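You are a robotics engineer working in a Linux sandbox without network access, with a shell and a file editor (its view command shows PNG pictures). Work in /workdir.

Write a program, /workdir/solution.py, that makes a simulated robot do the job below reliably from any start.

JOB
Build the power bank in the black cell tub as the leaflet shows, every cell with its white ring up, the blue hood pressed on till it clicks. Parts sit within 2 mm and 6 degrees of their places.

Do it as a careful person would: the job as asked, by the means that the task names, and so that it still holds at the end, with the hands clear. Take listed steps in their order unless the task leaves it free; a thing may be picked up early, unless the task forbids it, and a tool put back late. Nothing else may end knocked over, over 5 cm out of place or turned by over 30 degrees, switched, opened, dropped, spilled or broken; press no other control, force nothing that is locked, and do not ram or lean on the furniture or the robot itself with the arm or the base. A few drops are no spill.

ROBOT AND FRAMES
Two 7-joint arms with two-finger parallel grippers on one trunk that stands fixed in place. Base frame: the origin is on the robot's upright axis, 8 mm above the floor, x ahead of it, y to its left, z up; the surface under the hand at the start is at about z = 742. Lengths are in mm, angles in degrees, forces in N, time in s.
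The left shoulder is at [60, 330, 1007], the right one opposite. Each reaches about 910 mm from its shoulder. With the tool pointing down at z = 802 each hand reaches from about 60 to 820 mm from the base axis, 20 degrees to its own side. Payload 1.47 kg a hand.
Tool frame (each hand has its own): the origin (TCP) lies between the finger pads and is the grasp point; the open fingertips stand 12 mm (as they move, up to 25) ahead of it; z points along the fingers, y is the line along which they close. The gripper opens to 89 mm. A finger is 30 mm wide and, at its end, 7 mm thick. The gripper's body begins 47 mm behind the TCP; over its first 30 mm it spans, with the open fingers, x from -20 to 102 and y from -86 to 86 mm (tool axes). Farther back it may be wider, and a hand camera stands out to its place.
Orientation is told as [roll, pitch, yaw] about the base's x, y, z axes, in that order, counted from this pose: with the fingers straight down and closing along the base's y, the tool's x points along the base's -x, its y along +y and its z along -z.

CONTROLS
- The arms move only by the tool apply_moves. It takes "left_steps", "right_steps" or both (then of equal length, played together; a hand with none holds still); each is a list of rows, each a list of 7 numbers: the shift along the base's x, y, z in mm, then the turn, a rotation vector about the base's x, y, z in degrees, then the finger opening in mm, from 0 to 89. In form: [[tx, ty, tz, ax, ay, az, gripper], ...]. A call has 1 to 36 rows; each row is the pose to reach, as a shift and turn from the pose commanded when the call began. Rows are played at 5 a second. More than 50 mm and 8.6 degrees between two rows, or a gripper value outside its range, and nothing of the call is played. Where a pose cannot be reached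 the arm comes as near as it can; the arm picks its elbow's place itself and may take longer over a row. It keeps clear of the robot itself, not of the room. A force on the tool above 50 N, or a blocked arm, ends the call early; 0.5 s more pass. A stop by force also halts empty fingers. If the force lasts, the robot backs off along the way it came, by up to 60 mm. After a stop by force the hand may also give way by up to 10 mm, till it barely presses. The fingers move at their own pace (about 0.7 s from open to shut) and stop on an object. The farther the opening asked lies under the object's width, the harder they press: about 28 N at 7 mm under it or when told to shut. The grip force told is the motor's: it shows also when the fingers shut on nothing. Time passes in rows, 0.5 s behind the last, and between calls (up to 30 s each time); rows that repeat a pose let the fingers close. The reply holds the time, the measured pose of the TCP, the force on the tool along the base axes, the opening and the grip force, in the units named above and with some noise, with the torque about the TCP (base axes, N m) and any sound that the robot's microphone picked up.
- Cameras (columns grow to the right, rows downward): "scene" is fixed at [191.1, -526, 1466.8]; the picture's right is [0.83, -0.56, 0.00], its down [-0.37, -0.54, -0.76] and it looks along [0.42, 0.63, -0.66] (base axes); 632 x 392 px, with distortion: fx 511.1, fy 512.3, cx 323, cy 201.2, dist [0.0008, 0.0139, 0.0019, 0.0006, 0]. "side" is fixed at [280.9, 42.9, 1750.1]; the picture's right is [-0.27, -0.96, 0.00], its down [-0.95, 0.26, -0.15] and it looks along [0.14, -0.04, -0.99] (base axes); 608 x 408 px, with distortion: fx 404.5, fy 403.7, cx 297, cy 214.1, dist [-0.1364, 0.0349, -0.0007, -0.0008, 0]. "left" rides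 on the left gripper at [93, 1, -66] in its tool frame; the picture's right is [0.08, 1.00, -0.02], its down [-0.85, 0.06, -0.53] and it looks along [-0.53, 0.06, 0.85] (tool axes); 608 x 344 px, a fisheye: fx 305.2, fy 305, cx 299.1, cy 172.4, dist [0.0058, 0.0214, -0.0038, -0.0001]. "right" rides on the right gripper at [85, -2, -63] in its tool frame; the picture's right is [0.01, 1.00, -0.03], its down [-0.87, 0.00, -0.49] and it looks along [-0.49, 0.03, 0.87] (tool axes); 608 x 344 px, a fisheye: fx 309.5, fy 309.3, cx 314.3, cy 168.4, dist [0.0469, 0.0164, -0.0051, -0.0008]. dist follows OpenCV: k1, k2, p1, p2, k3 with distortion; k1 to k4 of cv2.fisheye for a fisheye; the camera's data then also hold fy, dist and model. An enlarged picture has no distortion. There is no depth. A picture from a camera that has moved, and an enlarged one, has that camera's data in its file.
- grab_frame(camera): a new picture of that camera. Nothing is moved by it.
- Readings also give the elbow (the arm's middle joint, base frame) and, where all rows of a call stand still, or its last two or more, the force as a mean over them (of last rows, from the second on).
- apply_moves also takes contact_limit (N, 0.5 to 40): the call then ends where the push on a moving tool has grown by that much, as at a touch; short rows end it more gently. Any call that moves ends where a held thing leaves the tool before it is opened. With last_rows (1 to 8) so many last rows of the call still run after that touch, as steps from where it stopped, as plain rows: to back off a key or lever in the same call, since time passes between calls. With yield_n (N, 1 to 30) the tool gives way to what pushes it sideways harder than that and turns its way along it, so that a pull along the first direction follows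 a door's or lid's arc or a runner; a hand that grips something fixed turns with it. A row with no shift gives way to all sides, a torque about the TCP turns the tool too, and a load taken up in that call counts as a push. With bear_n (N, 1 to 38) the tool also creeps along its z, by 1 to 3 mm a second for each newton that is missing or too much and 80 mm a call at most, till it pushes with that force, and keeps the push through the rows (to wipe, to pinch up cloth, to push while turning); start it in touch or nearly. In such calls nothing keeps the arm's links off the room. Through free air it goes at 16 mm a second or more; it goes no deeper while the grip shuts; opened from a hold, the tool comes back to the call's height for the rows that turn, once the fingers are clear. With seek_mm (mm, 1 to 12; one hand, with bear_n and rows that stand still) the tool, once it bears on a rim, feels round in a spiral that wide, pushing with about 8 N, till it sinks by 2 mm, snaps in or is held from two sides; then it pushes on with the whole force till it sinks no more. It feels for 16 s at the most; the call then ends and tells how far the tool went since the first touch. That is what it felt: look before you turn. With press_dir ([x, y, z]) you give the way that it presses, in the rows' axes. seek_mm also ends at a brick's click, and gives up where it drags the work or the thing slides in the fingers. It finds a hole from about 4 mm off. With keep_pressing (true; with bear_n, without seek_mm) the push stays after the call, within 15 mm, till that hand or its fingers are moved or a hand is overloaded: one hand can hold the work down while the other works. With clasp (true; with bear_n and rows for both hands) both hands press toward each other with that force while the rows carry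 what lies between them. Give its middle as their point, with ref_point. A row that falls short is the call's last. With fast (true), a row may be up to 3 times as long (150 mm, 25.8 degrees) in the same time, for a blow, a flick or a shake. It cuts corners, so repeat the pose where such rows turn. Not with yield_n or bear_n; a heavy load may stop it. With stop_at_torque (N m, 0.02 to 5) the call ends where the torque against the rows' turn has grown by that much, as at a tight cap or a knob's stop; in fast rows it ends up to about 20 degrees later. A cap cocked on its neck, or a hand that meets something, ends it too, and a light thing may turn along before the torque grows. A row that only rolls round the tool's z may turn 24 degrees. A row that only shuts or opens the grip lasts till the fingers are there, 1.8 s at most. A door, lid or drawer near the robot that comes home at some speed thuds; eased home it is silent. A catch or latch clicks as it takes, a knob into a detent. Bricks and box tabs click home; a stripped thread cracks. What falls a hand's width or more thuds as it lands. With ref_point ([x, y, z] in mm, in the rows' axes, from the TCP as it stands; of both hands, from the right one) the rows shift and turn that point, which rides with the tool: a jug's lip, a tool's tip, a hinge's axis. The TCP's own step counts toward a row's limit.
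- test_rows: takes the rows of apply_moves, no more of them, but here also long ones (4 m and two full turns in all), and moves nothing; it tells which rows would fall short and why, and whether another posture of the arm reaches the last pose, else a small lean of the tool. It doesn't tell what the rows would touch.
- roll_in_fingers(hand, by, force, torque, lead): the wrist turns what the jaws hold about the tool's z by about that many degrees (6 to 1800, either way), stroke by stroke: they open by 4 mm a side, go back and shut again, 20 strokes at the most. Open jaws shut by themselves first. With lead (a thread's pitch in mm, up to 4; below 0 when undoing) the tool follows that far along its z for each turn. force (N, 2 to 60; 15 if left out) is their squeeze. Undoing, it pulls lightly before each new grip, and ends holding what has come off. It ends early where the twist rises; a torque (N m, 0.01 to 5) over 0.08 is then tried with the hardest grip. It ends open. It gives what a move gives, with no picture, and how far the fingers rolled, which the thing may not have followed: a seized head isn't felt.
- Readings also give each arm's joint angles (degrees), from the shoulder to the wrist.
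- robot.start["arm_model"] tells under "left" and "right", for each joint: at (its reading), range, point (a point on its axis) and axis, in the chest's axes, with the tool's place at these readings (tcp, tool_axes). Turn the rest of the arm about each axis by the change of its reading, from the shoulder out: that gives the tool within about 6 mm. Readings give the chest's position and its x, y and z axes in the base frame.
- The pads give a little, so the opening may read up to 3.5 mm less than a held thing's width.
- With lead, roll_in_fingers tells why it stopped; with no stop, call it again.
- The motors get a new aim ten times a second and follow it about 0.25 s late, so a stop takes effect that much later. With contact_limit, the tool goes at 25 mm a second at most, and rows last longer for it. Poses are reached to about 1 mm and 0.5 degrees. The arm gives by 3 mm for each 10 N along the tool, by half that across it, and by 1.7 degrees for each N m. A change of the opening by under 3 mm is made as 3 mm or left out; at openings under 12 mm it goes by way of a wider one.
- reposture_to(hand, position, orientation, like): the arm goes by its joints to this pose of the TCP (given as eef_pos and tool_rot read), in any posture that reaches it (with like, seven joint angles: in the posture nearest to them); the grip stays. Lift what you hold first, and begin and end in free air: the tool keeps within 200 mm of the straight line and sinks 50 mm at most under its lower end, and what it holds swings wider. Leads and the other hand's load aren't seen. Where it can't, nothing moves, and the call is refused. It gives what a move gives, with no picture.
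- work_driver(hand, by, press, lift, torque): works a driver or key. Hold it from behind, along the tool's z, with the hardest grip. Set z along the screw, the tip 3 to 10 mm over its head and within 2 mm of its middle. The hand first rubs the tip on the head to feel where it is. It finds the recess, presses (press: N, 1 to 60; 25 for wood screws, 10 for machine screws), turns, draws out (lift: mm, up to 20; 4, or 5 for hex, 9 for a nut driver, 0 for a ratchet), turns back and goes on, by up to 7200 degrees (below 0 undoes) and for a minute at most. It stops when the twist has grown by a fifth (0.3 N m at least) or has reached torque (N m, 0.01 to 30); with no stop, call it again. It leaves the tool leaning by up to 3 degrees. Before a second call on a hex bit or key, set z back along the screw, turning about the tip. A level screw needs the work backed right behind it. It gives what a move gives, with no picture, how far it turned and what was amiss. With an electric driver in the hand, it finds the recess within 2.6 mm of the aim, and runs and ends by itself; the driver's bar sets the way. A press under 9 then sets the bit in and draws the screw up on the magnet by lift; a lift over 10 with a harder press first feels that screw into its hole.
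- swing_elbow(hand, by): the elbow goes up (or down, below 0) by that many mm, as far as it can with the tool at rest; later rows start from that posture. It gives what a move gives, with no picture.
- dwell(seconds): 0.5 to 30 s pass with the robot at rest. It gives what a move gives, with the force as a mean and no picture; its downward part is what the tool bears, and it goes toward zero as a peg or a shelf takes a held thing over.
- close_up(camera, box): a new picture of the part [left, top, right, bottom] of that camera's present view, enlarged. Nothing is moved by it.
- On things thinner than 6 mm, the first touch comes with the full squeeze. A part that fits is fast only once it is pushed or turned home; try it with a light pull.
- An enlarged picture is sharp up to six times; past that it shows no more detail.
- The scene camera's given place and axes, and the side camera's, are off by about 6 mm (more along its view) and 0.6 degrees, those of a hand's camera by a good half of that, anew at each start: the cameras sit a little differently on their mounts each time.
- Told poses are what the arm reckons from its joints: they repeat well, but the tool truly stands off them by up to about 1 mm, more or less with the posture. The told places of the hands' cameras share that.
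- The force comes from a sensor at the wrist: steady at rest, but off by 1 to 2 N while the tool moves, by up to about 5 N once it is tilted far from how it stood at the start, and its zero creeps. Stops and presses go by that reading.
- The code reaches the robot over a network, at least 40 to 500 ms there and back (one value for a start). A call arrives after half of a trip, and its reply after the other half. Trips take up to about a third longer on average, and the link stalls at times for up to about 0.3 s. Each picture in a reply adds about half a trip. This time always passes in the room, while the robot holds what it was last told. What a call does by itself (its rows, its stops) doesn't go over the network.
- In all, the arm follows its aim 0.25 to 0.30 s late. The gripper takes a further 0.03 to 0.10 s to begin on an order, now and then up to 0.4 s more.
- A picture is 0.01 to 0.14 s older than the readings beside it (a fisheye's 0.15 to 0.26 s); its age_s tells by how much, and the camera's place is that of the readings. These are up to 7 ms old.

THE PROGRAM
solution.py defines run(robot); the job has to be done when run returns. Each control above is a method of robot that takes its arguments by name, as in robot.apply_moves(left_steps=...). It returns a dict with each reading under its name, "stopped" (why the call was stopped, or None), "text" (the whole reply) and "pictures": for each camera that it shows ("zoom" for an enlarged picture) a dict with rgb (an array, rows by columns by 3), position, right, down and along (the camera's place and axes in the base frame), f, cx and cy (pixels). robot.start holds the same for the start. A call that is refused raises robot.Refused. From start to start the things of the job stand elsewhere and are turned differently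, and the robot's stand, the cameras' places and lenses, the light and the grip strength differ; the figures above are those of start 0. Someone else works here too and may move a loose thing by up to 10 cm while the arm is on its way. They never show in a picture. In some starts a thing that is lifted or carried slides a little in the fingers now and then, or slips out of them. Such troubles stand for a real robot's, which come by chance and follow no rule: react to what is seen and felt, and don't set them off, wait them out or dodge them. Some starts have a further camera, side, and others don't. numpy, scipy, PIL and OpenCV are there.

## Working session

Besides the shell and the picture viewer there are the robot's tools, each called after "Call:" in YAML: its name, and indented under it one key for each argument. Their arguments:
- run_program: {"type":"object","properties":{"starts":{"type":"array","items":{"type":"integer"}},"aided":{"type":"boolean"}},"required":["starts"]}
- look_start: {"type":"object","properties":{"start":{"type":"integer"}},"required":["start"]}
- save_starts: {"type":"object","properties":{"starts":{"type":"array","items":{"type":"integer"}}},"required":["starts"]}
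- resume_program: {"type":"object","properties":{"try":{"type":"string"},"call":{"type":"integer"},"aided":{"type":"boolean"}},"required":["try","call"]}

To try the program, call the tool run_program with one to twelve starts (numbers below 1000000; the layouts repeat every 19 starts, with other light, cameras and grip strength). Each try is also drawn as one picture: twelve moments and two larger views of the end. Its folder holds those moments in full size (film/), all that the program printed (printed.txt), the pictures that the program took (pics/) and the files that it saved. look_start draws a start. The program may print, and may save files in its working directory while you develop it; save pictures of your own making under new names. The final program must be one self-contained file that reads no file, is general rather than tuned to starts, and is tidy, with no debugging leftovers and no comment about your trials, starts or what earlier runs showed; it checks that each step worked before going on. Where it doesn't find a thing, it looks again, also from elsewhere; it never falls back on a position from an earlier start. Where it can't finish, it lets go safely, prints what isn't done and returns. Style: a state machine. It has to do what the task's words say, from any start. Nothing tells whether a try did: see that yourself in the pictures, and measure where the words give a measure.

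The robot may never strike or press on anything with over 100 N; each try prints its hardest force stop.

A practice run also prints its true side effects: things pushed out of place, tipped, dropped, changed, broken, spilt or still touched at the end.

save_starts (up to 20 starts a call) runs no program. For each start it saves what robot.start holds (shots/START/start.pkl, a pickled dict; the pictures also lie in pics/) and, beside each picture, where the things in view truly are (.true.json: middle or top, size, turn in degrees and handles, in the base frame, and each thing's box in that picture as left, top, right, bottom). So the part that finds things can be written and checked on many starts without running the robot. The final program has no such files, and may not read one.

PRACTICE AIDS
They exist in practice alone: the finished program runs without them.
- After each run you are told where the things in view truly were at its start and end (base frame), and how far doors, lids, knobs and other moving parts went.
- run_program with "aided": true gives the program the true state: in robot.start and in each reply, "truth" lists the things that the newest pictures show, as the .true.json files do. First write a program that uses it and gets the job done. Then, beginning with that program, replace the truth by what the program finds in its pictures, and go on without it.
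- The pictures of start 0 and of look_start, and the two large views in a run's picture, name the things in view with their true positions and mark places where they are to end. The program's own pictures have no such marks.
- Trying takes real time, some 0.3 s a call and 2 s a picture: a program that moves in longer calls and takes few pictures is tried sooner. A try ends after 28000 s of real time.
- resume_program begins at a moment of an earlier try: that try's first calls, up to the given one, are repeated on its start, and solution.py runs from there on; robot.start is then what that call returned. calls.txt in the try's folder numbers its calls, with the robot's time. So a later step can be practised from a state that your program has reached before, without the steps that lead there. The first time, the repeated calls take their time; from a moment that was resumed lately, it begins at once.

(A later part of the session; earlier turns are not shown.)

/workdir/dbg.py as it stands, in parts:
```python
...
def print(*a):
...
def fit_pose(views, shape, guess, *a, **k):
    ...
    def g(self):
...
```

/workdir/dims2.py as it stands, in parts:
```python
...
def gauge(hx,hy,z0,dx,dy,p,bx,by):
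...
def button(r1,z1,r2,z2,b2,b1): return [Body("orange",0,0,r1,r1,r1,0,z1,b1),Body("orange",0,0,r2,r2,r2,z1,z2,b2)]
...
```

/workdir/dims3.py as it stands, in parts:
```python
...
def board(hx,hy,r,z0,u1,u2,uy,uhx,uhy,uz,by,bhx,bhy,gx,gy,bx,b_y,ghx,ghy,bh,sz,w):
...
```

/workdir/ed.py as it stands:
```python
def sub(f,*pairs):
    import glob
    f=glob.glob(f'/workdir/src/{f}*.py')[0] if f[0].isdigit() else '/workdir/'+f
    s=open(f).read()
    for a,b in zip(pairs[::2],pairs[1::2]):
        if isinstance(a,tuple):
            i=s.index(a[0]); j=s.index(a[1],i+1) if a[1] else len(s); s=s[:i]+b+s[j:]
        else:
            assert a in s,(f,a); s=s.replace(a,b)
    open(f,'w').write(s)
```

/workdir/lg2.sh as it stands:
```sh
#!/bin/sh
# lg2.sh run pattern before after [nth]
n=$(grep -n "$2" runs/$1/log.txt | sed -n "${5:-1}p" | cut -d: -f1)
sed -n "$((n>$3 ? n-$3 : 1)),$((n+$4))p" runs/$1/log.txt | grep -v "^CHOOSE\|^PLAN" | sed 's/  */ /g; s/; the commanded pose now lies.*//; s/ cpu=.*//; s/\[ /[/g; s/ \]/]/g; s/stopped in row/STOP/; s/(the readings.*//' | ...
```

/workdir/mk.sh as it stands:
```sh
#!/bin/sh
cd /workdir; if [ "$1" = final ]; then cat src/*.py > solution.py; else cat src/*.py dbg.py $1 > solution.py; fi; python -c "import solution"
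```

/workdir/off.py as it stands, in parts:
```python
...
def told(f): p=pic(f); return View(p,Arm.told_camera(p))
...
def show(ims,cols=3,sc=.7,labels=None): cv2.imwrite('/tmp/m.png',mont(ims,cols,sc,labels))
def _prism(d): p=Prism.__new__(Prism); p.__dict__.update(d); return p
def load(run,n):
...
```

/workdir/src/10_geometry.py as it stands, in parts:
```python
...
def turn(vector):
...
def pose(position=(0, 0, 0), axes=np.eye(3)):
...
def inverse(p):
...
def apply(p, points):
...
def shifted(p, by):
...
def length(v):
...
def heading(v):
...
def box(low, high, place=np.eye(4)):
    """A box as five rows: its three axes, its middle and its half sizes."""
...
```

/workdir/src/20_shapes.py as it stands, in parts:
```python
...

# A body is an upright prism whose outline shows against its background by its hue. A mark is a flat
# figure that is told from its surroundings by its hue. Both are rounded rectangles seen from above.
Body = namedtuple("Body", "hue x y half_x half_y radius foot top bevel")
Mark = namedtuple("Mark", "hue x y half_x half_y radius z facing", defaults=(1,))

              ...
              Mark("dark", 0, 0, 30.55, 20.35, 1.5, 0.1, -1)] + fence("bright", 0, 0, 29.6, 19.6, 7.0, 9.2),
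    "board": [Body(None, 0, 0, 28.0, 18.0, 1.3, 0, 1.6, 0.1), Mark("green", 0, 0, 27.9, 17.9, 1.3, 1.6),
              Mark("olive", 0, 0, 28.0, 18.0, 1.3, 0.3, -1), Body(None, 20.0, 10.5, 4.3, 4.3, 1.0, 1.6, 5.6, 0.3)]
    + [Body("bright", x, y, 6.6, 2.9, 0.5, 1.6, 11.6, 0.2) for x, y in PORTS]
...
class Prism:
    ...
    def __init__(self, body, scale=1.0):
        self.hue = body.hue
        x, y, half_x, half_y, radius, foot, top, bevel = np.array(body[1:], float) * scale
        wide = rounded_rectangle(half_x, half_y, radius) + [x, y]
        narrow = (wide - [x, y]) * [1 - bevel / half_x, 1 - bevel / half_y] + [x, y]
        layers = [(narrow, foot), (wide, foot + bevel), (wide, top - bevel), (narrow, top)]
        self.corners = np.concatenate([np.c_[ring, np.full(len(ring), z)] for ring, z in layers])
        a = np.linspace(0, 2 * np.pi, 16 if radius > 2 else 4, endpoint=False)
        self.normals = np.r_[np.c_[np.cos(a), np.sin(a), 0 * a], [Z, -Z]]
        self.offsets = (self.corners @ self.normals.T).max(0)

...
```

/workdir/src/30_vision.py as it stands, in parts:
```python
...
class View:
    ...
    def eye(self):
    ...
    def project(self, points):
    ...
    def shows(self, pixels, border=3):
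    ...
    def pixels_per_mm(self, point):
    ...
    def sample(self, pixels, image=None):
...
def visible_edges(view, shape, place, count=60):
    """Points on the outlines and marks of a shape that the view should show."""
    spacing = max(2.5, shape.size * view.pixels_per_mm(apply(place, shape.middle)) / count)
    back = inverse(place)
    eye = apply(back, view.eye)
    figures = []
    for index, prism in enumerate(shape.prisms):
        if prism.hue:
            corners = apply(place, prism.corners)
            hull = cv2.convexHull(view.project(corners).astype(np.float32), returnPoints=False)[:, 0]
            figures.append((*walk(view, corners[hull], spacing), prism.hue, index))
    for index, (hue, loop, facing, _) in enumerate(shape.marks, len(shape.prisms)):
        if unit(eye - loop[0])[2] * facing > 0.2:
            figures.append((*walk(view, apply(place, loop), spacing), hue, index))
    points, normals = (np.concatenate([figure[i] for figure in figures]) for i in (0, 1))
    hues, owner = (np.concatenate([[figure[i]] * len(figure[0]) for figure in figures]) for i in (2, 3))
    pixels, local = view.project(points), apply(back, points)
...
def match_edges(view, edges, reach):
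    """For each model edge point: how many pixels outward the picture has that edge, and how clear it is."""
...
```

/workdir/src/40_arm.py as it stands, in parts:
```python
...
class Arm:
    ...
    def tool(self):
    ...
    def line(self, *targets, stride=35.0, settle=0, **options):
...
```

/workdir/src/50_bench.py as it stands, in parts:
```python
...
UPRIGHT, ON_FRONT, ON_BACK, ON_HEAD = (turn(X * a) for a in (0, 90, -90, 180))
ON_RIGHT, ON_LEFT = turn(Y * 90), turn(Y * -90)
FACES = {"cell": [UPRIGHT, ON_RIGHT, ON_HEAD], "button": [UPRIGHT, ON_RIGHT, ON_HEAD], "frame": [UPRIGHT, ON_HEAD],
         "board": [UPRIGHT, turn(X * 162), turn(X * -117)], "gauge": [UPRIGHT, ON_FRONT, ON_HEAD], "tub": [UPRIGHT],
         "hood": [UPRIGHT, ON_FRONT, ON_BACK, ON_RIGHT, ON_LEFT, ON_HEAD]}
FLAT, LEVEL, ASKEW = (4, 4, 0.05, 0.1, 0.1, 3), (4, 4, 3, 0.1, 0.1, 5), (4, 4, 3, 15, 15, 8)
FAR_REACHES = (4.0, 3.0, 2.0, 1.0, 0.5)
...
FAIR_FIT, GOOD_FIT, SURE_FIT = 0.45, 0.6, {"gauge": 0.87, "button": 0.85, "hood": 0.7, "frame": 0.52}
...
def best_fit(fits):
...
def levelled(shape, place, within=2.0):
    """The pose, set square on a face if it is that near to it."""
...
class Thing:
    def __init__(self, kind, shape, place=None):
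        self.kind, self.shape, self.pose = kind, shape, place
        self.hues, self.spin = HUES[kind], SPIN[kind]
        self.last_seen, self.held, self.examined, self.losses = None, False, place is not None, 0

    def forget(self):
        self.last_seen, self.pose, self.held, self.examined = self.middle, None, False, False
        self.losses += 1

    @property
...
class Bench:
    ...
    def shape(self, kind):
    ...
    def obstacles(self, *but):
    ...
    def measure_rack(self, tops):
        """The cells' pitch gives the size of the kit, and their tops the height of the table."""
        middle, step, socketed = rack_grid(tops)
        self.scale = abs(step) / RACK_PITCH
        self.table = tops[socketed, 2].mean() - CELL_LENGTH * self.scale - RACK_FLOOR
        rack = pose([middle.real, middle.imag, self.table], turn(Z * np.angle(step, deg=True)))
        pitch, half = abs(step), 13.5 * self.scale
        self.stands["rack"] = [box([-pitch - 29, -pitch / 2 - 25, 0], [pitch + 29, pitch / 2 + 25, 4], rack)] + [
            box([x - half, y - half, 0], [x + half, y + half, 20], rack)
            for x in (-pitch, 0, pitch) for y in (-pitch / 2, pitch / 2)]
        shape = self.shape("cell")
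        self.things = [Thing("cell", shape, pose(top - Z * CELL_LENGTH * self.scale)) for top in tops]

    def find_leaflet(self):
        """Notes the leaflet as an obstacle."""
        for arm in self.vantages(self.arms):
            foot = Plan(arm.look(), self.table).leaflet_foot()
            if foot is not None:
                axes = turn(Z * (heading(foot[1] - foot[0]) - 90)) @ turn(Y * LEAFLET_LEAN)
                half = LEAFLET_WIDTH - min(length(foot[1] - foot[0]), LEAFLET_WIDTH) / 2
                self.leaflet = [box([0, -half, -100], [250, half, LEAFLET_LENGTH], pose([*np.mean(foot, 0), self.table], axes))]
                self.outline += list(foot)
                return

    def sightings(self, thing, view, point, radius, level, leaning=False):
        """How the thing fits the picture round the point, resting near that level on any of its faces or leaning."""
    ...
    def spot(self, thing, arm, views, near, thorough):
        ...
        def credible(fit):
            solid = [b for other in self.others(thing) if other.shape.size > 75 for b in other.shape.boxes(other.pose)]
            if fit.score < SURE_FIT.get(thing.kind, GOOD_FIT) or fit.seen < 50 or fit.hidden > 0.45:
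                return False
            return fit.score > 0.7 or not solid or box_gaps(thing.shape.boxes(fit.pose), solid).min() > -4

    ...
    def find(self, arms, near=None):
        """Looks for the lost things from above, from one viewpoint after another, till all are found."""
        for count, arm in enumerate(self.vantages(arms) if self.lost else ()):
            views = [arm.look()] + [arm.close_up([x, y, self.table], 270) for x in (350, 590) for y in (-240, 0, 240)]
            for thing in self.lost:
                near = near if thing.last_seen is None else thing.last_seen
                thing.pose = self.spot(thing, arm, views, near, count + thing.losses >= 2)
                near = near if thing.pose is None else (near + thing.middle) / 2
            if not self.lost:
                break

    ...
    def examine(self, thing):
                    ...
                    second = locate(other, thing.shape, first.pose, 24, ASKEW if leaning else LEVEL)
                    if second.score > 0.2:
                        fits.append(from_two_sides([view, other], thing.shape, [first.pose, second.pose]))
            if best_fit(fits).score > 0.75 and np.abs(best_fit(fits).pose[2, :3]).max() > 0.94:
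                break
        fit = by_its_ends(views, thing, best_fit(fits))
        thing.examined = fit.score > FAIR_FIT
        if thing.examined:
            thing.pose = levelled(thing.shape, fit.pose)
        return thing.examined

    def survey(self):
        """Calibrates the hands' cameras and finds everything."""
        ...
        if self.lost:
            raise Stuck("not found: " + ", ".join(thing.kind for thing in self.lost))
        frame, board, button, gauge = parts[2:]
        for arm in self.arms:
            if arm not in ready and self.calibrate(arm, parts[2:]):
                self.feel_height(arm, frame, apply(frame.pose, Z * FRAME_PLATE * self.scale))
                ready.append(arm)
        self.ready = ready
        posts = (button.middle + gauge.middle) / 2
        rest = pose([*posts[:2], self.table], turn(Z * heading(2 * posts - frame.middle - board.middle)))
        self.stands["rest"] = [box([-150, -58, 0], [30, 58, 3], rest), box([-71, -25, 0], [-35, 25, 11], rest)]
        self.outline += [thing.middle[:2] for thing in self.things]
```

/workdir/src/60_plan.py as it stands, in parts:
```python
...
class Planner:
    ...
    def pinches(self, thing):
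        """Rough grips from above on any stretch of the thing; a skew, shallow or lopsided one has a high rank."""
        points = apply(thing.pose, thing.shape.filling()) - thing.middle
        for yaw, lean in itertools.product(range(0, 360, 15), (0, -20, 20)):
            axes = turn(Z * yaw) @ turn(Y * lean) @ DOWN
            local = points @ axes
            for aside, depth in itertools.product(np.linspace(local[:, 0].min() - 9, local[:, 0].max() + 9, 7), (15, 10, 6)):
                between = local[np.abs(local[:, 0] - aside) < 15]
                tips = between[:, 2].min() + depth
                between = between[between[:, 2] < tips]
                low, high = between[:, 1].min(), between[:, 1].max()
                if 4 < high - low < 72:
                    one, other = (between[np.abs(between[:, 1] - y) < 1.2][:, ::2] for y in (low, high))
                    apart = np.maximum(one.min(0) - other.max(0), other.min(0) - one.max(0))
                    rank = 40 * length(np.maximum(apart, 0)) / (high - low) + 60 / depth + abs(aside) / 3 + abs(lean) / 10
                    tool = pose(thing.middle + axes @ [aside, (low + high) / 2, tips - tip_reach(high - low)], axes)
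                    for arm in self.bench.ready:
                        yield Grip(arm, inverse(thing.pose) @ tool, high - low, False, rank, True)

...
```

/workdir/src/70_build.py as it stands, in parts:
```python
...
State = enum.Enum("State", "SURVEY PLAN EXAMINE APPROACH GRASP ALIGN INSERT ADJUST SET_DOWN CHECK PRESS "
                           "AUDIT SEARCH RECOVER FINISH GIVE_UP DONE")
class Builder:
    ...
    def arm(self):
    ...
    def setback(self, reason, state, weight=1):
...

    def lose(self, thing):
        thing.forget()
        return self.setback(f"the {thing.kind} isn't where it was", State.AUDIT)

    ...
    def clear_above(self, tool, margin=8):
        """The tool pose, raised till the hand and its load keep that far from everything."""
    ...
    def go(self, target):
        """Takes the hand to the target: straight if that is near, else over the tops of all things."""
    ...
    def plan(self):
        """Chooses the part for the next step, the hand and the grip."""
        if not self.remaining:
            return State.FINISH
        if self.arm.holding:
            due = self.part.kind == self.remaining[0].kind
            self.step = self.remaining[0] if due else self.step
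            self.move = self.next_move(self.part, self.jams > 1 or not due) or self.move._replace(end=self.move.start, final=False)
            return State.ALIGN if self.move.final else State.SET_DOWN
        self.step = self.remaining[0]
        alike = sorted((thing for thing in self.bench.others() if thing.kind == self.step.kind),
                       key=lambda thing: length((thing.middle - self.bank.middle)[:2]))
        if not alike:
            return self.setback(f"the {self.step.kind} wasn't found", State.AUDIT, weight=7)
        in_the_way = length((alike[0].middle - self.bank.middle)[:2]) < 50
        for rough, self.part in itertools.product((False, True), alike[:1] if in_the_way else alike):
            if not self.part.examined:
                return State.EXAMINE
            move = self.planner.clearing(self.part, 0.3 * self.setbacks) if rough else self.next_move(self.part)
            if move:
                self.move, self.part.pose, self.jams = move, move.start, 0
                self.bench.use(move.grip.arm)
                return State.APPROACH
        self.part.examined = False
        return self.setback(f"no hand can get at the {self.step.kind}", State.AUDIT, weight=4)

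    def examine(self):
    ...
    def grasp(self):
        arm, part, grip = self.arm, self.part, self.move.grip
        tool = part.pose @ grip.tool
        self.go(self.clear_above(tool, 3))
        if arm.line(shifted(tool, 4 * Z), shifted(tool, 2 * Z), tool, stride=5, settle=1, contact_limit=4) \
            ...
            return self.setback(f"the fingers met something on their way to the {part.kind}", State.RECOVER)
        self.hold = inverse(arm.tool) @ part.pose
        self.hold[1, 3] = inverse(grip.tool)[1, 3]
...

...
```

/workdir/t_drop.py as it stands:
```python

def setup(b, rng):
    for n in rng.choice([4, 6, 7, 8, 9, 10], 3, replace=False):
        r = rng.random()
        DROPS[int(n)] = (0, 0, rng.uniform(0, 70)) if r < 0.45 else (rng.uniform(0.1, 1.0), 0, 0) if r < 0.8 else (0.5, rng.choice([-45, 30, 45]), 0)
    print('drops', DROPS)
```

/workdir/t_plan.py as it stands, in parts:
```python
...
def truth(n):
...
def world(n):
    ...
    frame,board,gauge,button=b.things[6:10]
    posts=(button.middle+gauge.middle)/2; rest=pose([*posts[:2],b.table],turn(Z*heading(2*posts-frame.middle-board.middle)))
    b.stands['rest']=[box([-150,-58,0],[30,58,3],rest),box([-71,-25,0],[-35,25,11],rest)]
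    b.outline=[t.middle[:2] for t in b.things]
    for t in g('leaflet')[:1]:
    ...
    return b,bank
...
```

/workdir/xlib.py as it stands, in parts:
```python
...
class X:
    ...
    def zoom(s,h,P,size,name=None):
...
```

```bash
cd /workdir && W=170 ./lg2.sh 030_start14 "tilt 163" 8 6 1;  W=170 ./lg2.sh 030_start14 "tilt 163" 0 6 4; W=200 ./lg2.sh 030_start17 "fingers met" 17 0 1; W=200 ./lg2.sh 030_start2 "fell short" 4 8 1;  W=200 ./lg2.sh 030_start3 "fell short" 4 8 1
```

```text
 v209 rec board[467. -6.] 0.79 63
 done [0, 1, 2, 3, 4, 5, 6] lost []
EXAMINE board left t=1064
 v210 exa 0.80 54
 v211 exa 0.80 54
 hyp 0.80 54 [471. 11. 806.] [0.29 -0.96 0.01]
 hyp 0.29 80 [463. 8. 849.] [-0.39 0.91 -0.11]
 EXAMINED [470.74 11.42 805.58] axis [0.29 -0.96 0.01] true-est [-69.7 -216.4 -37.6] tilt 163
 right w19 rough final False [460. 25. 853.] lean [0. 0.] yaw 105 strain 0.0 [542. -85. 837.] lean [-0. 0.] yaw -165 strain 0.0
APPROACH board right t=1056
 v212 loc 0.00 0
Setback: the board isn't where it was
AUDIT board right t=1111
 EXAMINED [473.07 -22.49 839.64] axis [0.27 -0.96 0.12] true-est [-72.1 -182.5 -71.6] tilt 163
 right w54 final False [477. -15. 870.] lean [-19. 6.] yaw 106 strain 0.0 [570. -315. 804.] lean [35. -0.] yaw -90 strain 0.0
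APPROACH board right t=1524
 v318 loc 0.26 121 [12.24 -7.89 0.12] [0. 0. 2.01]
Setback: the board isn't where it was
AUDIT board right t=1553
EXAMINE button right t=735
 v105 exa 0.89 270
 v106 exa 0.89 270
 hyp 0.89 270 [489. -118. 761.] [0.9 -0.1 -0.43]
 hyp 0.83 271 [489. -118. 761.] [0.89 -0.09 -0.45]
 hyp 0.82 269 [489. -118. 761.] [0.89 -0.09 -0.45]
 hyp 0.82 271 [489. -118. 761.] [0.88 -0.09 -0.47]
 EXAMINED [488.91 -117.64 760.64] axis [0.9 -0.1 -0.43] true-est [1.1 -0.4 1.4] tilt 116
 left w11 final False [471. -116. 782.] lean [-7. -64.] yaw 174 strain 0.4 [540. -39. 778.] lean [31. -54.] yaw -150 strain 0.2
APPROACH button left t=191
 v107 loc 1.00 104 [0.85 -0.26 1.18] [0. 0.02 0.67]
 v108 loc 1.00 126 [-0.57 0.14 1.2] [0. 0.01 -0.33]
 joint 1.00 [483.99 -117.24 764.98] axis [0.9 -0.09 -0.44] yaw 174.36
GRASP button left t=774
 mv [0.56 -0.75 2.84] [-0.15 -0.23 0.31] F [-0.2 0.3 3.5] w 22.4 
 mv [0.26 -0.25 3.04] [-0.03 0.06 0.39] F [0.7 -0.2 0.5] w 22.4 4 STOP 4 (left hand): touch
Setback: the fingers met something on their way to the button
 v121 loc 1.00 124 [0.66 0.22 2.58] [-0.02 0.01 0.23]
 joint 0.99 [392.69 -155.99 768.16] axis [0.58 0.81 0.05] yaw -125.26
GRASP button left t=988
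 mv [0.87 -1.43 4.3] [-0.03 -0.64 -0.11] F [0. -0.9 7.4] w 21.8 
Setback: the arm fell short
RECOVER button left t=990
 right w11 final False [401. -144. 790.] lean [2. -2.] yaw -125 strain 0.6 [571. 60. 782.] lean [-0. -62.] yaw 180 strain 0.3
APPROACH button right t=776
 v122 loc 0.99 135 [-0.14 0.12 -2.59] [-0.03 0.02 -0.28]
 v123 loc 1.00 125 [0.15 0.87 2.74] [-0.02 0.01 0.04]
 joint 0.95 [392.58 -155.16 768.1] axis [0.59 0.8 0.05] yaw -126.62
GRASP button right t=1022
GRASP cell left t=481
 mv [0.35 -0.04 0.11] [-0.2 -0.19 0.07] F [-0.1 -0.3 0.1] w 22.1 
 mv [-0.05 -0.24 -0.39] [0. 0.19 0.01] F [-0.1 -0.2 0.1] w 22.1 4 
 mv [1.86 -1.7 4.59] [-0.2 -0.13 0.] F [-0.7 -0.1 9.7] w 0.0 
Setback: the arm fell short
RECOVER cell left t=487
Setback: the arm fell short
RECOVER cell left t=490
 left w17 final False [384. 166. 768.] lean [-60. 6.] yaw 85 strain 2.9 [396. -25. 819.] lean [26. 15.] yaw 120 strain 0.0
APPROACH cell left t=496
 v55 loc 0.93 179 [-0.51 -0.05 0.33] [-0. 0. 0.99]
 v56 loc 0.83 183 [-0.19 0.05 -0.3] [0. -0. 0.]
```

```bash
cd /workdir && grep -n "rec.* board\[\(39\|40\)" runs/030_start14/log.txt | head -8;  W=170 ./lg2.sh 030_start1 "hood isn't" 12 9 1; cat > b.py <<'E'
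from off import *
import re
L=open('runs/030_start14/log.txt').read()
ns=[int(x) for x in re.findall(r'v(\d+) rec board\[(?:39|40)',L)]
show([cv2.imread('runs/030_start14/v%03d.jpg'%n) for n in (ns[0],ns[-1])]+[cv2.imread('runs/030_start17/v105.jpg')],3,.7)
E
python b.py
```

```text
 v117 exa 0.87 534
 v118 exa 0.87 534
 hyp 0.87 534 [599. 63. 778.] [0. 0.01 1.]
 hyp 0.87 534 [599. 63. 778.] [-0. 0. 1.]
 hyp 0.86 534 [599. 63. 778.] [0. 0. 1.]
 hyp 0.86 534 [599. 63. 778.] [0. 0. 1.]
 EXAMINED [598.6 63.35 778.38] axis [-0. -0. 1.] true-est [0.4 -0.3 1.6] tilt 0
 left w48 final True [599. 63. 818.] lean [0. -0.] yaw 151 strain 0.0 [416. -34. 829.] lean [0. -0.] yaw 64 strain 0.0
APPROACH hood left t=934
 v119 loc 0.96 273 [0.19 -0.26 0.51] [-0.01 -0.03 0.]
 v120 loc 0.02 233 [-16.76 -2.09 -0.31] [-0. 0. 3.54]
Setback: the hood isn't where it was
AUDIT hood left t=946
 done [0, 1, 2, 3, 4, 5, 6, 7, 8, 9] lost ['hood']
SEARCH hood left t=952
 v121 rec hood[659. 106.] 0.96 253
 done [0, 1, 2, 3, 4, 5, 6, 7, 8, 9] lost []
EXAMINE hood left t=960
 v122 exa 0.90 504
 v123 exa 0.90 504Traceback (most recent call last):
  File "/workdir/b.py", line 5, in <module>
    show([cv2.imread('runs/030_start14/v%03d.jpg'%n) for n in (ns[0],ns[-1])]+[cv2.imread('runs/030_start17/v105.jpg')],3,.7)
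                                                               ~~^^^
IndexError: list index out of range
```

View /tmp/m.png

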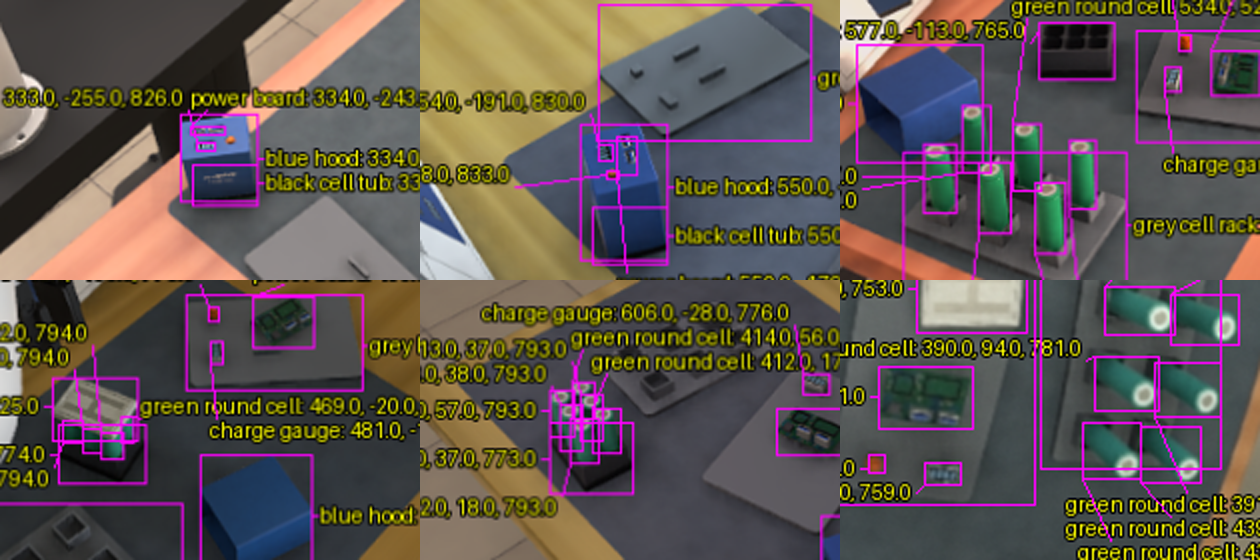

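```bash
cd /workdir && sed -i 's/board\\\[(?:39/board\\[ *(?:39/' b.py && python b.py
```

```text
(no output)
```

View /tmp/m.png

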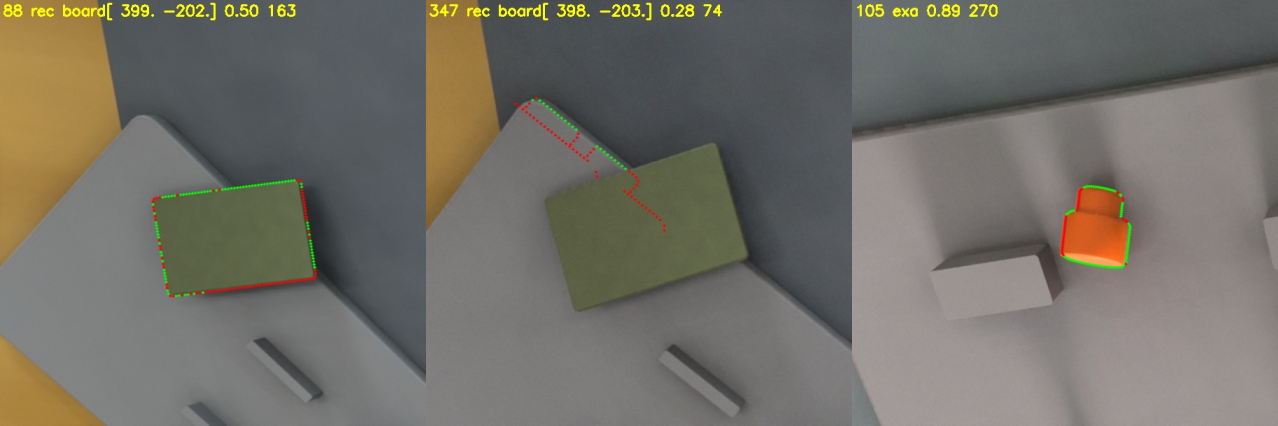

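```bash
cd /workdir && cat > b.py <<'E'
from t_plan import *
for n in range(19):
    T=truth(n); g=lambda k:[t for t in T if t['name'].endswith(k)][0]
    r=g('board rest'); P=inverse(pose(r['centre'],turn(Z*(r['yaw']+90))))
    print(n,r['size'],g('cell tub')['size'][0],*[apply(P,g(k)['centre'])[:2].round() for k in ('charge gauge','push button','power board','contact frame')],g('cell rack')['size'])
ims=[]
for n in (88,):
    v,S,_,P=load('030_start14',n)
x,y=np.meshgrid(np.arange(-90,90,.25),np.arange(60,-60,-.25))
fs=sorted(glob.glob('runs/030_start1/pics/*zoom.png'))
best=[]
for f in fs[-22:]:
    v=told(f); pts=apply(pose([505,-147,756],turn(Z*-25)),np.dstack([x,y,0*x])); px=v.project(pts); best.append((v.shows(px).mean(),f,v.sample(px)))
im=max(best,key=lambda b:b[0])[2][...,::-1].astype(np.uint8).copy()
for t in range(-80,81,20): cv2.line(im,((t+90)*4,0),((t+90)*4,15),(0,0,255),1)
for t in range(-40,41,20): cv2.line(im,(0,(60-t)*4),(15,(60-t)*4),(0,0,255),1)
show([im],1,1)
E
python b.py
```

```text
0 [108.0, 170.0, 13.0] 70.0 [59. 23.] [ 59. -26.] [ 6. -0.] [-69.  18.] [98.0, 153.0, 20.0]
1 [118.0, 160.0, 13.0] 68.0 [54. 25.] [ 54. -28.] [5. 0.] [-55.  15.] [95.0, 148.0, 20.0]
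2 [113.0, 179.0, 14.0] 66.0 [61. 24.] [ 60. -27.] [6. 0.] [-60.  22.] [92.0, 144.0, 19.0]
3 [114.0, 176.0, 13.0] 65.0 [60. 24.] [ 60. -28.] [ 6. -0.] [-56.  -0.] [91.0, 142.0, 19.0]
4 [105.0, 158.0, 12.0] 71.0 [55. 23.] [ 54. -25.] [ 7. -8.] [-49.  12.] [98.0, 153.0, 20.0]
5 [117.0, 179.0, 13.0] 70.0 [61. 25.] [ 60. -28.] [ 6. -0.] [-63.  16.] [98.0, 153.0, 20.0]
6 [105.0, 159.0, 13.0] 66.0 [55. 23.] [ 54. -25.] [5. 0.] [-51.   0.] [92.0, 143.0, 19.0]
7 [105.0, 181.0, 12.0] 65.0 [62. 24.] [ 62. -25.] [ 7. -0.] [-57.   0.] [90.0, 141.0, 19.0]
8 [112.0, 168.0, 13.0] 66.0 [57. 24.] [ 58. -26.] [19.  2.] [-43.  13.] [92.0, 143.0, 19.0]
9 [108.0, 159.0, 14.0] 65.0 [54. 23.] [ 54. -26.] [ 5. -0.] [-50.  15.] [91.0, 142.0, 19.0]
10 [106.0, 181.0, 14.0] 66.0 [62. 23.] [ 61. -25.] [6. 0.] [-65.  -9.] [92.0, 143.0, 19.0]
11 [118.0, 167.0, 13.0] 65.0 [58. 26.] [ 57. -28.] [ 7. -0.] [-54. -15.] [90.0, 141.0, 19.0]
12 [108.0, 159.0, 14.0] 64.0 [55. 24.] [ 55. -24.] [6. 1.] [-57.   2.] [89.0, 139.0, 19.0]
13 [109.0, 177.0, 14.0] 65.0 [60. 23.] [ 61. -26.] [14. -2.] [-56. -14.] [90.0, 141.0, 19.0]
14 [112.0, 170.0, 13.0] 67.0 [58. 24.] [ 58. -27.] [4. 5.] [-56.  13.] [94.0, 146.0, 20.0]
15 [118.0, 168.0, 14.0] 67.0 [57. 26.] [ 58. -28.] [ 6. -0.] [-55.  17.] [93.0, 146.0, 19.0]
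16 [114.0, 169.0, 14.0] 67.0 [57. 25.] [ 57. -27.] [5. 0.] [-54.   0.] [93.0, 145.0, 19.0]
17 [117.0, 168.0, 13.0] 67.0 [57. 25.] [ 57. -28.] [5. 0.] [-63.  -0.] [93.0, 145.0, 19.0]
18 [105.0, 176.0, 14.0] 64.0 [60. 23.] [ 60. -25.] [ -2. -11.] [-57. -16.] [89.0, 139.0, 19.0]
```

View /tmp/m.png

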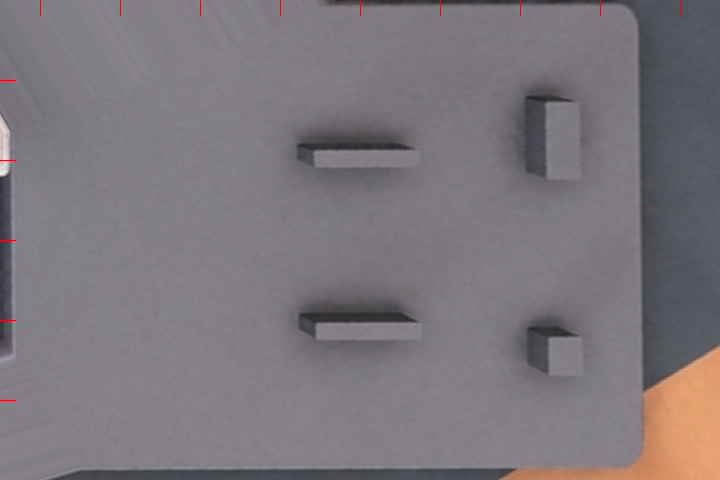

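```bash
cd /workdir && python - <<'E'
from ed import sub
sub('20','''# A body is an upright prism whose outline shows against its background by its hue. A mark is a flat
# figure that is told from its surroundings by its hue. Both are rounded rectangles seen from above.
Body = namedtuple("Body", "hue x y half_x half_y radius foot top bevel")''','''# A body is an upright prism whose outline shows against its background by its hue. A mark is a flat
# figure that is told from its surroundings by its hue. Both are rounded rectangles seen from above.
# facing: 1 for what counts only from above, -1 only from below.
Body = namedtuple("Body", "hue x y half_x half_y radius foot top bevel facing", defaults=(0,))''',
'''[Body(None, 0, 0, 28.0, 18.0, 1.3, 0, 1.6, 0.1), Mark("green", 0, 0, 27.9, 17.9, 1.3, 1.6),
              Mark("olive", 0, 0, 28.0, 18.0, 1.3, 0.3, -1), Body(None''','''[Body("olive", 0, 0, 28.0, 18.0, 1.3, 0, 1.6, 0.3, -1), Mark("green", 0, 0, 27.9, 17.9, 1.3, 1.6),
              Body(None''','''        self.hue = body.hue
''','''        self.hue, self.facing = body.hue, body.facing
''','np.array(body[1:], float)','np.array(body[1:9], float)')
sub('30','        if prism.hue:\n','        if prism.hue and prism.facing * eye[2] >= 0:\n')
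sub('off.py',"p.__dict__.update(d); return p","p.__dict__.update({'facing':0,**d}); return p")
sub('50','"button": [UPRIGHT, ON_RIGHT, ON_HEAD], "frame": [UPRIGHT, ON_HEAD],\n         "board": [UPRIGHT, turn(X * 162), turn(X * -117)], "gauge": [UPRIGHT, ON_FRONT, ON_HEAD], "tub": [UPRIGHT],\n         "hood"',
'"button": [UPRIGHT, ON_RIGHT, turn(Y * 116), ON_HEAD], "tub": [UPRIGHT],\n         "board": [UPRIGHT, turn(X * 162), turn(X * -117)], "gauge": [UPRIGHT, ON_FRONT, ON_HEAD],\n         "frame": [UPRIGHT, ON_HEAD], "hood"',
('''        posts = (button.middle + gauge''','''        self.outline += [thing.middle'''),'''        self.note_rest(board, gauge, button)
''','''    def find_leaflet(self):''','''    def note_rest(self, board, gauge, button):
        """Notes the plate, ribs and posts that these parts lie on as obstacles."""
        middle, along = (gauge.middle + button.middle) / 2, np.cross(gauge.middle - button.middle, Z)
        rest = pose([*middle[:2], self.table], turn(Z * heading(along * (along @ (middle - board.middle)))))
        spans = [([-145, -56, 0], [27, 56, 5])] + [([-68, 17 * side, 0], [-36, 25 * side, 12]) for side in (-1, 1)]
        for part, half in ((gauge, 10.5), (button, 5.5)):
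            y = apply(inverse(rest), part.middle)[1]
            spans.append(([-5, y - half, 0], [5, y + half, 12]))
        self.stands["rest"] = [box(low, high, rest) for low, high in spans]

    def find_leaflet(self):''','[pitch + 29, pitch / 2 + 25, 4]','[pitch + 28, pitch / 2 + 24, 5]',
'''        self.last_seen, self.held, self.examined, self.losses = None, False, place is not None, 0

    def forget(self):
        self.last_seen, self.pose, self.held, self.examined = self.middle, None, False, False
        self.losses += 1
''','''        self.held, self.examined, self.fumbles = False, place is not None, 0
        self.lost_at, self.mistaken_at = [], []

    def forget(self):
        self.lost_at.append(self.middle)
        self.pose, self.held, self.examined = None, False, False
''','near = near if thing.last_seen is None else thing.last_seen','near = [near, *thing.lost_at][-1]','count + thing.losses >= 2','count + len(thing.lost_at) >= 2',
('''            if fit.score < SURE_FIT''','''            return fit.score > 0.7'''),'''            if fit.score < SURE_FIT.get(thing.kind, GOOD_FIT) or fit.hidden > 0.45 or fit.seen < 90 * (1 - fit.hidden):
                return False
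            if sum(length((apply(fit.pose, thing.shape.middle) - place)[:2]) < 30 for place in thing.mistaken_at) > 1:
                return False
''','''            thing.pose = levelled(thing.shape, fit.pose)
        return thing.examined''','''            thing.pose = levelled(thing.shape, fit.pose)
        else:
            thing.mistaken_at.append(thing.middle)
        return thing.examined''')
sub('60',('''                between = local[np.abs''','''                    tool = pose(thing.middle'''),'''                tips = local[np.abs(local[:, 0] - aside) < 15, 2].min() + depth
                between, around = (local[(np.abs(local[:, 0] - aside) < 15 + more) & (local[:, 2] < tips + more)] for more in (0, 4))
                low, high = between[:, 1].min(), between[:, 1].max()
                if 4 < high - low < 72:
                    one, other = (between[np.abs(between[:, 1] - y) < 1.2][:, ::2] for y in (low, high))
                    skew = length(np.maximum(one.min(0) - other.max(0), other.min(0) - one.max(0)).clip(0)) / (high - low)
                    taper = np.ptp(around[:, 1]) - (high - low)
                    rank = 40 * skew + 6 * taper + 60 / depth + abs(aside) / 3 + abs(lean) / 10
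''','a skew, shallow or lopsided one','a skew, tapering, shallow or lopsided one')
sub('70','itertools.product((False, True), alike[:1] if in_the_way else alike):','itertools.product(ways, alike[:1] if in_the_way else alike):',
'''        for rough, self.part''','''        ways = (True, False) if alike[0].fumbles % 3 == 2 else (False, True)
        for rough, self.part''',
('''        self.go(self.clear_above(tool, 3))''','''        self.hold = inverse(arm.tool) @ part.pose'''),'''        self.go(self.clear_above(shifted(tool, 12 * Z), 3))
        if arm.line(shifted(tool, 4 * Z), shifted(tool, 2 * Z), tool, stride=4, settle=1, contact_limit=4) \\
                and arm.tool[2, 3] - tool[2, 3] > 1.5:
            return self.fumble(f"the fingers met something on their way to the {part.kind}")
''','''            part.examined = False
            return self.setback(f"the fingers didn't get the {part.kind}", State.RECOVER)
''','''            return self.fumble(f"the fingers didn't get the {part.kind}")
        part.fumbles = 0
''','''    def lose(self, thing):''','''    def fumble(self, reason):
        self.part.examined, self.part.fumbles = False, self.part.fumbles + 1
        return self.setback(reason, State.RECOVER)

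    def lose(self, thing):''')
sub('t_plan.py',("    posts=(button","    b.outline=["),"    b.note_rest(board,gauge,button)\n")
E
cat > b.py <<'E'
from t_plan import *
b,bank=world(14); run='030_start14'; b.scale=float([l for l in open(f'runs/{run}/log.txt') if 'scale' in l][0].split()[1])
th=Thing('board',b.shape('board'))
for n in (88,140,347):
    v,_,_,P=load(run,n); pt=np.array([399,-202,b.table+14])
    fs=b.sightings(th,v,pt,26,b.table+12); print([round(f.score,2) for f in fs])
    f=best_fit(fs); g=fit_pose([v],th.shape,f.pose,ASKEW,FAR_REACHES); print(f[1:],g[1:],g.pose[:3,2],apply(g.pose,th.shape.middle))
    e=visible_edges(v,th.shape,g.pose); gg,c=match_edges(v,e,6); print((gg/v.pixels_per_mm(pt))[::5].round(1),c[::5].round(1))
E
python b.py
```

```text
[0.06, 0.05, 0.08, 0.55, 0.55, 0.55, 0.2, 0.21, 0.2]
(0.5548780487804879, 164, np.float64(0.0)) (0.5304878048780488, 164, np.float64(0.0)) [ 0.29  0.08 -0.95] [ 401.21 -202.11  771.13]
[-1.5 -0.6 -0.6 -0.6 -0.6 -0.7 -0.7 -0.8 -0.1 -0.1 -0.3 -0.1 -0.1 -0.1 -0.1 -0.1 -0.1 -0.1 -0.1 -0.3 -0.2 -0.4  0.  -0.  -0.  -0.1 -0.2 -1.5 -1.5 -1.5 -0.1 -1.5  0. ] [0.  0.  0.  0.  0.  0.  0.  0.  0.1 0.2 0.2 0.2 0.2 0.2 0.2 0.2 0.3 0.1 0.2 0.3 0.3 0.2 0.4 0.8 0.8 0.6 0.6 0.  0.  0.  0.5 0.  1. ]
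[0.07, 0.08, 0.08, 0.27, 0.31, 0.29, 0.15, 0.14, 0.13]
(0.31446540880503143, 159, np.float64(0.0)) (0.325, 160, np.float64(0.0)) [ 0.31  0.06 -0.95] [ 400.57 -203.34  772.19]
[ 0.2  0.2  0.6 -0.7 -0.6 -0.7  0.9 -0.7 -0.  -0.  -0.2 -0.1 -0.1 -0.1 -0.1 -0.1 -0.1 -0.1 -0.4 -0.4 -0.1  0.  -0.  -0.1 -0.  -0.  -1.3 -0.   0.6  1.1  1.2 -0.1] [0.  0.2 0.  0.  0.  0.  0.  0.  0.2 0.2 0.2 0.3 0.4 0.1 0.2 0.2 0.  0.2 0.  0.1 0.2 0.3 0.4 0.1 0.5 0.6 0.  0.1 0.  0.  0.  0.4]
[0.06, 0.06, 0.07, 0.31, 0.29, 0.3, 0.16, 0.14, 0.14]
(0.3081761006289308, 159, np.float64(0.0)) (0.2875, 160, np.float64(0.0)) [ 0.31  0.05 -0.95] [ 400.62 -202.76  773.26]
[-0.1  0.1  0.8 -0.6 -0.7  0.6 -0.7 -0.8 -0.1 -0.2 -0.2 -0.1 -0.  -0.1 -0.1 -0.1 -0.1 -0.  -0.  -0.3 -0.2 -0.  -0.  -0.1 -0.1 -0.  -0.   0.  -1.4  0.8 -1.4  0.2] [0.4 0.1 0.  0.  0.  0.  0.  0.  0.3 0.2 0.1 0.2 0.2 0.1 0.2 0.3 0.1 0.4 0.2 0.1 0.3 0.2 0.4 0.1 0.3 0.5 0.  0.  0.  0.  0.  0. ]
```

```bash
cd /workdir && python - <<'E'
from ed import sub
sub('30','(g - np.maximum(r, b)) / total * 14.0','(g - b - 1.4 * np.abs(r - 0.94 * g)) / total * 14.0')
E
python b.py | grep -v "^\[ \?-\?[01]\.[0-9 ] "; python t_plan.py 3 17; ./mk.sh t_drop.py
```

```text
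[0.06, 0.05, 0.08, 0.66, 0.67, 0.68, 0.15, 0.24, 0.21]
(0.676829268292683, 164, np.float64(0.0)) (0.8, 165, np.float64(0.0)) [ 0.3   0.07 -0.95] [ 401.33 -202.98  769.96]
[0.07, 0.08, 0.08, 0.92, 0.9, 0.91, 0.23, 0.2, 0.34]
(0.9245283018867925, 159, np.float64(0.0)) (0.9371069182389937, 159, np.float64(0.0)) [ 0.3   0.08 -0.95] [ 401.46 -205.59  767.31]
[0.06, 0.06, 0.07, 0.94, 0.94, 0.93, 0.27, 0.28, 0.35]
(0.9433962264150944, 159, np.float64(0.0)) (0.9056603773584906, 159, np.float64(0.0)) [ 0.31  0.07 -0.95] [ 401.68 -205.55  767.03]
3 ce:0 ce:0 ce:0 ce:0 ce:0 ce:0 fr:0 bo:0,0,P310,20 ga:0,0,110,210 bu:0,0,220,P20,320 65s
17 ce:0 ce:0 ce:0 ce:0 ce:0 ce:0 fr:0 bo:0,P0,P310,P20 ga:0,P0,P110,210 bu:1,P1,P221,P221,321 92s
```

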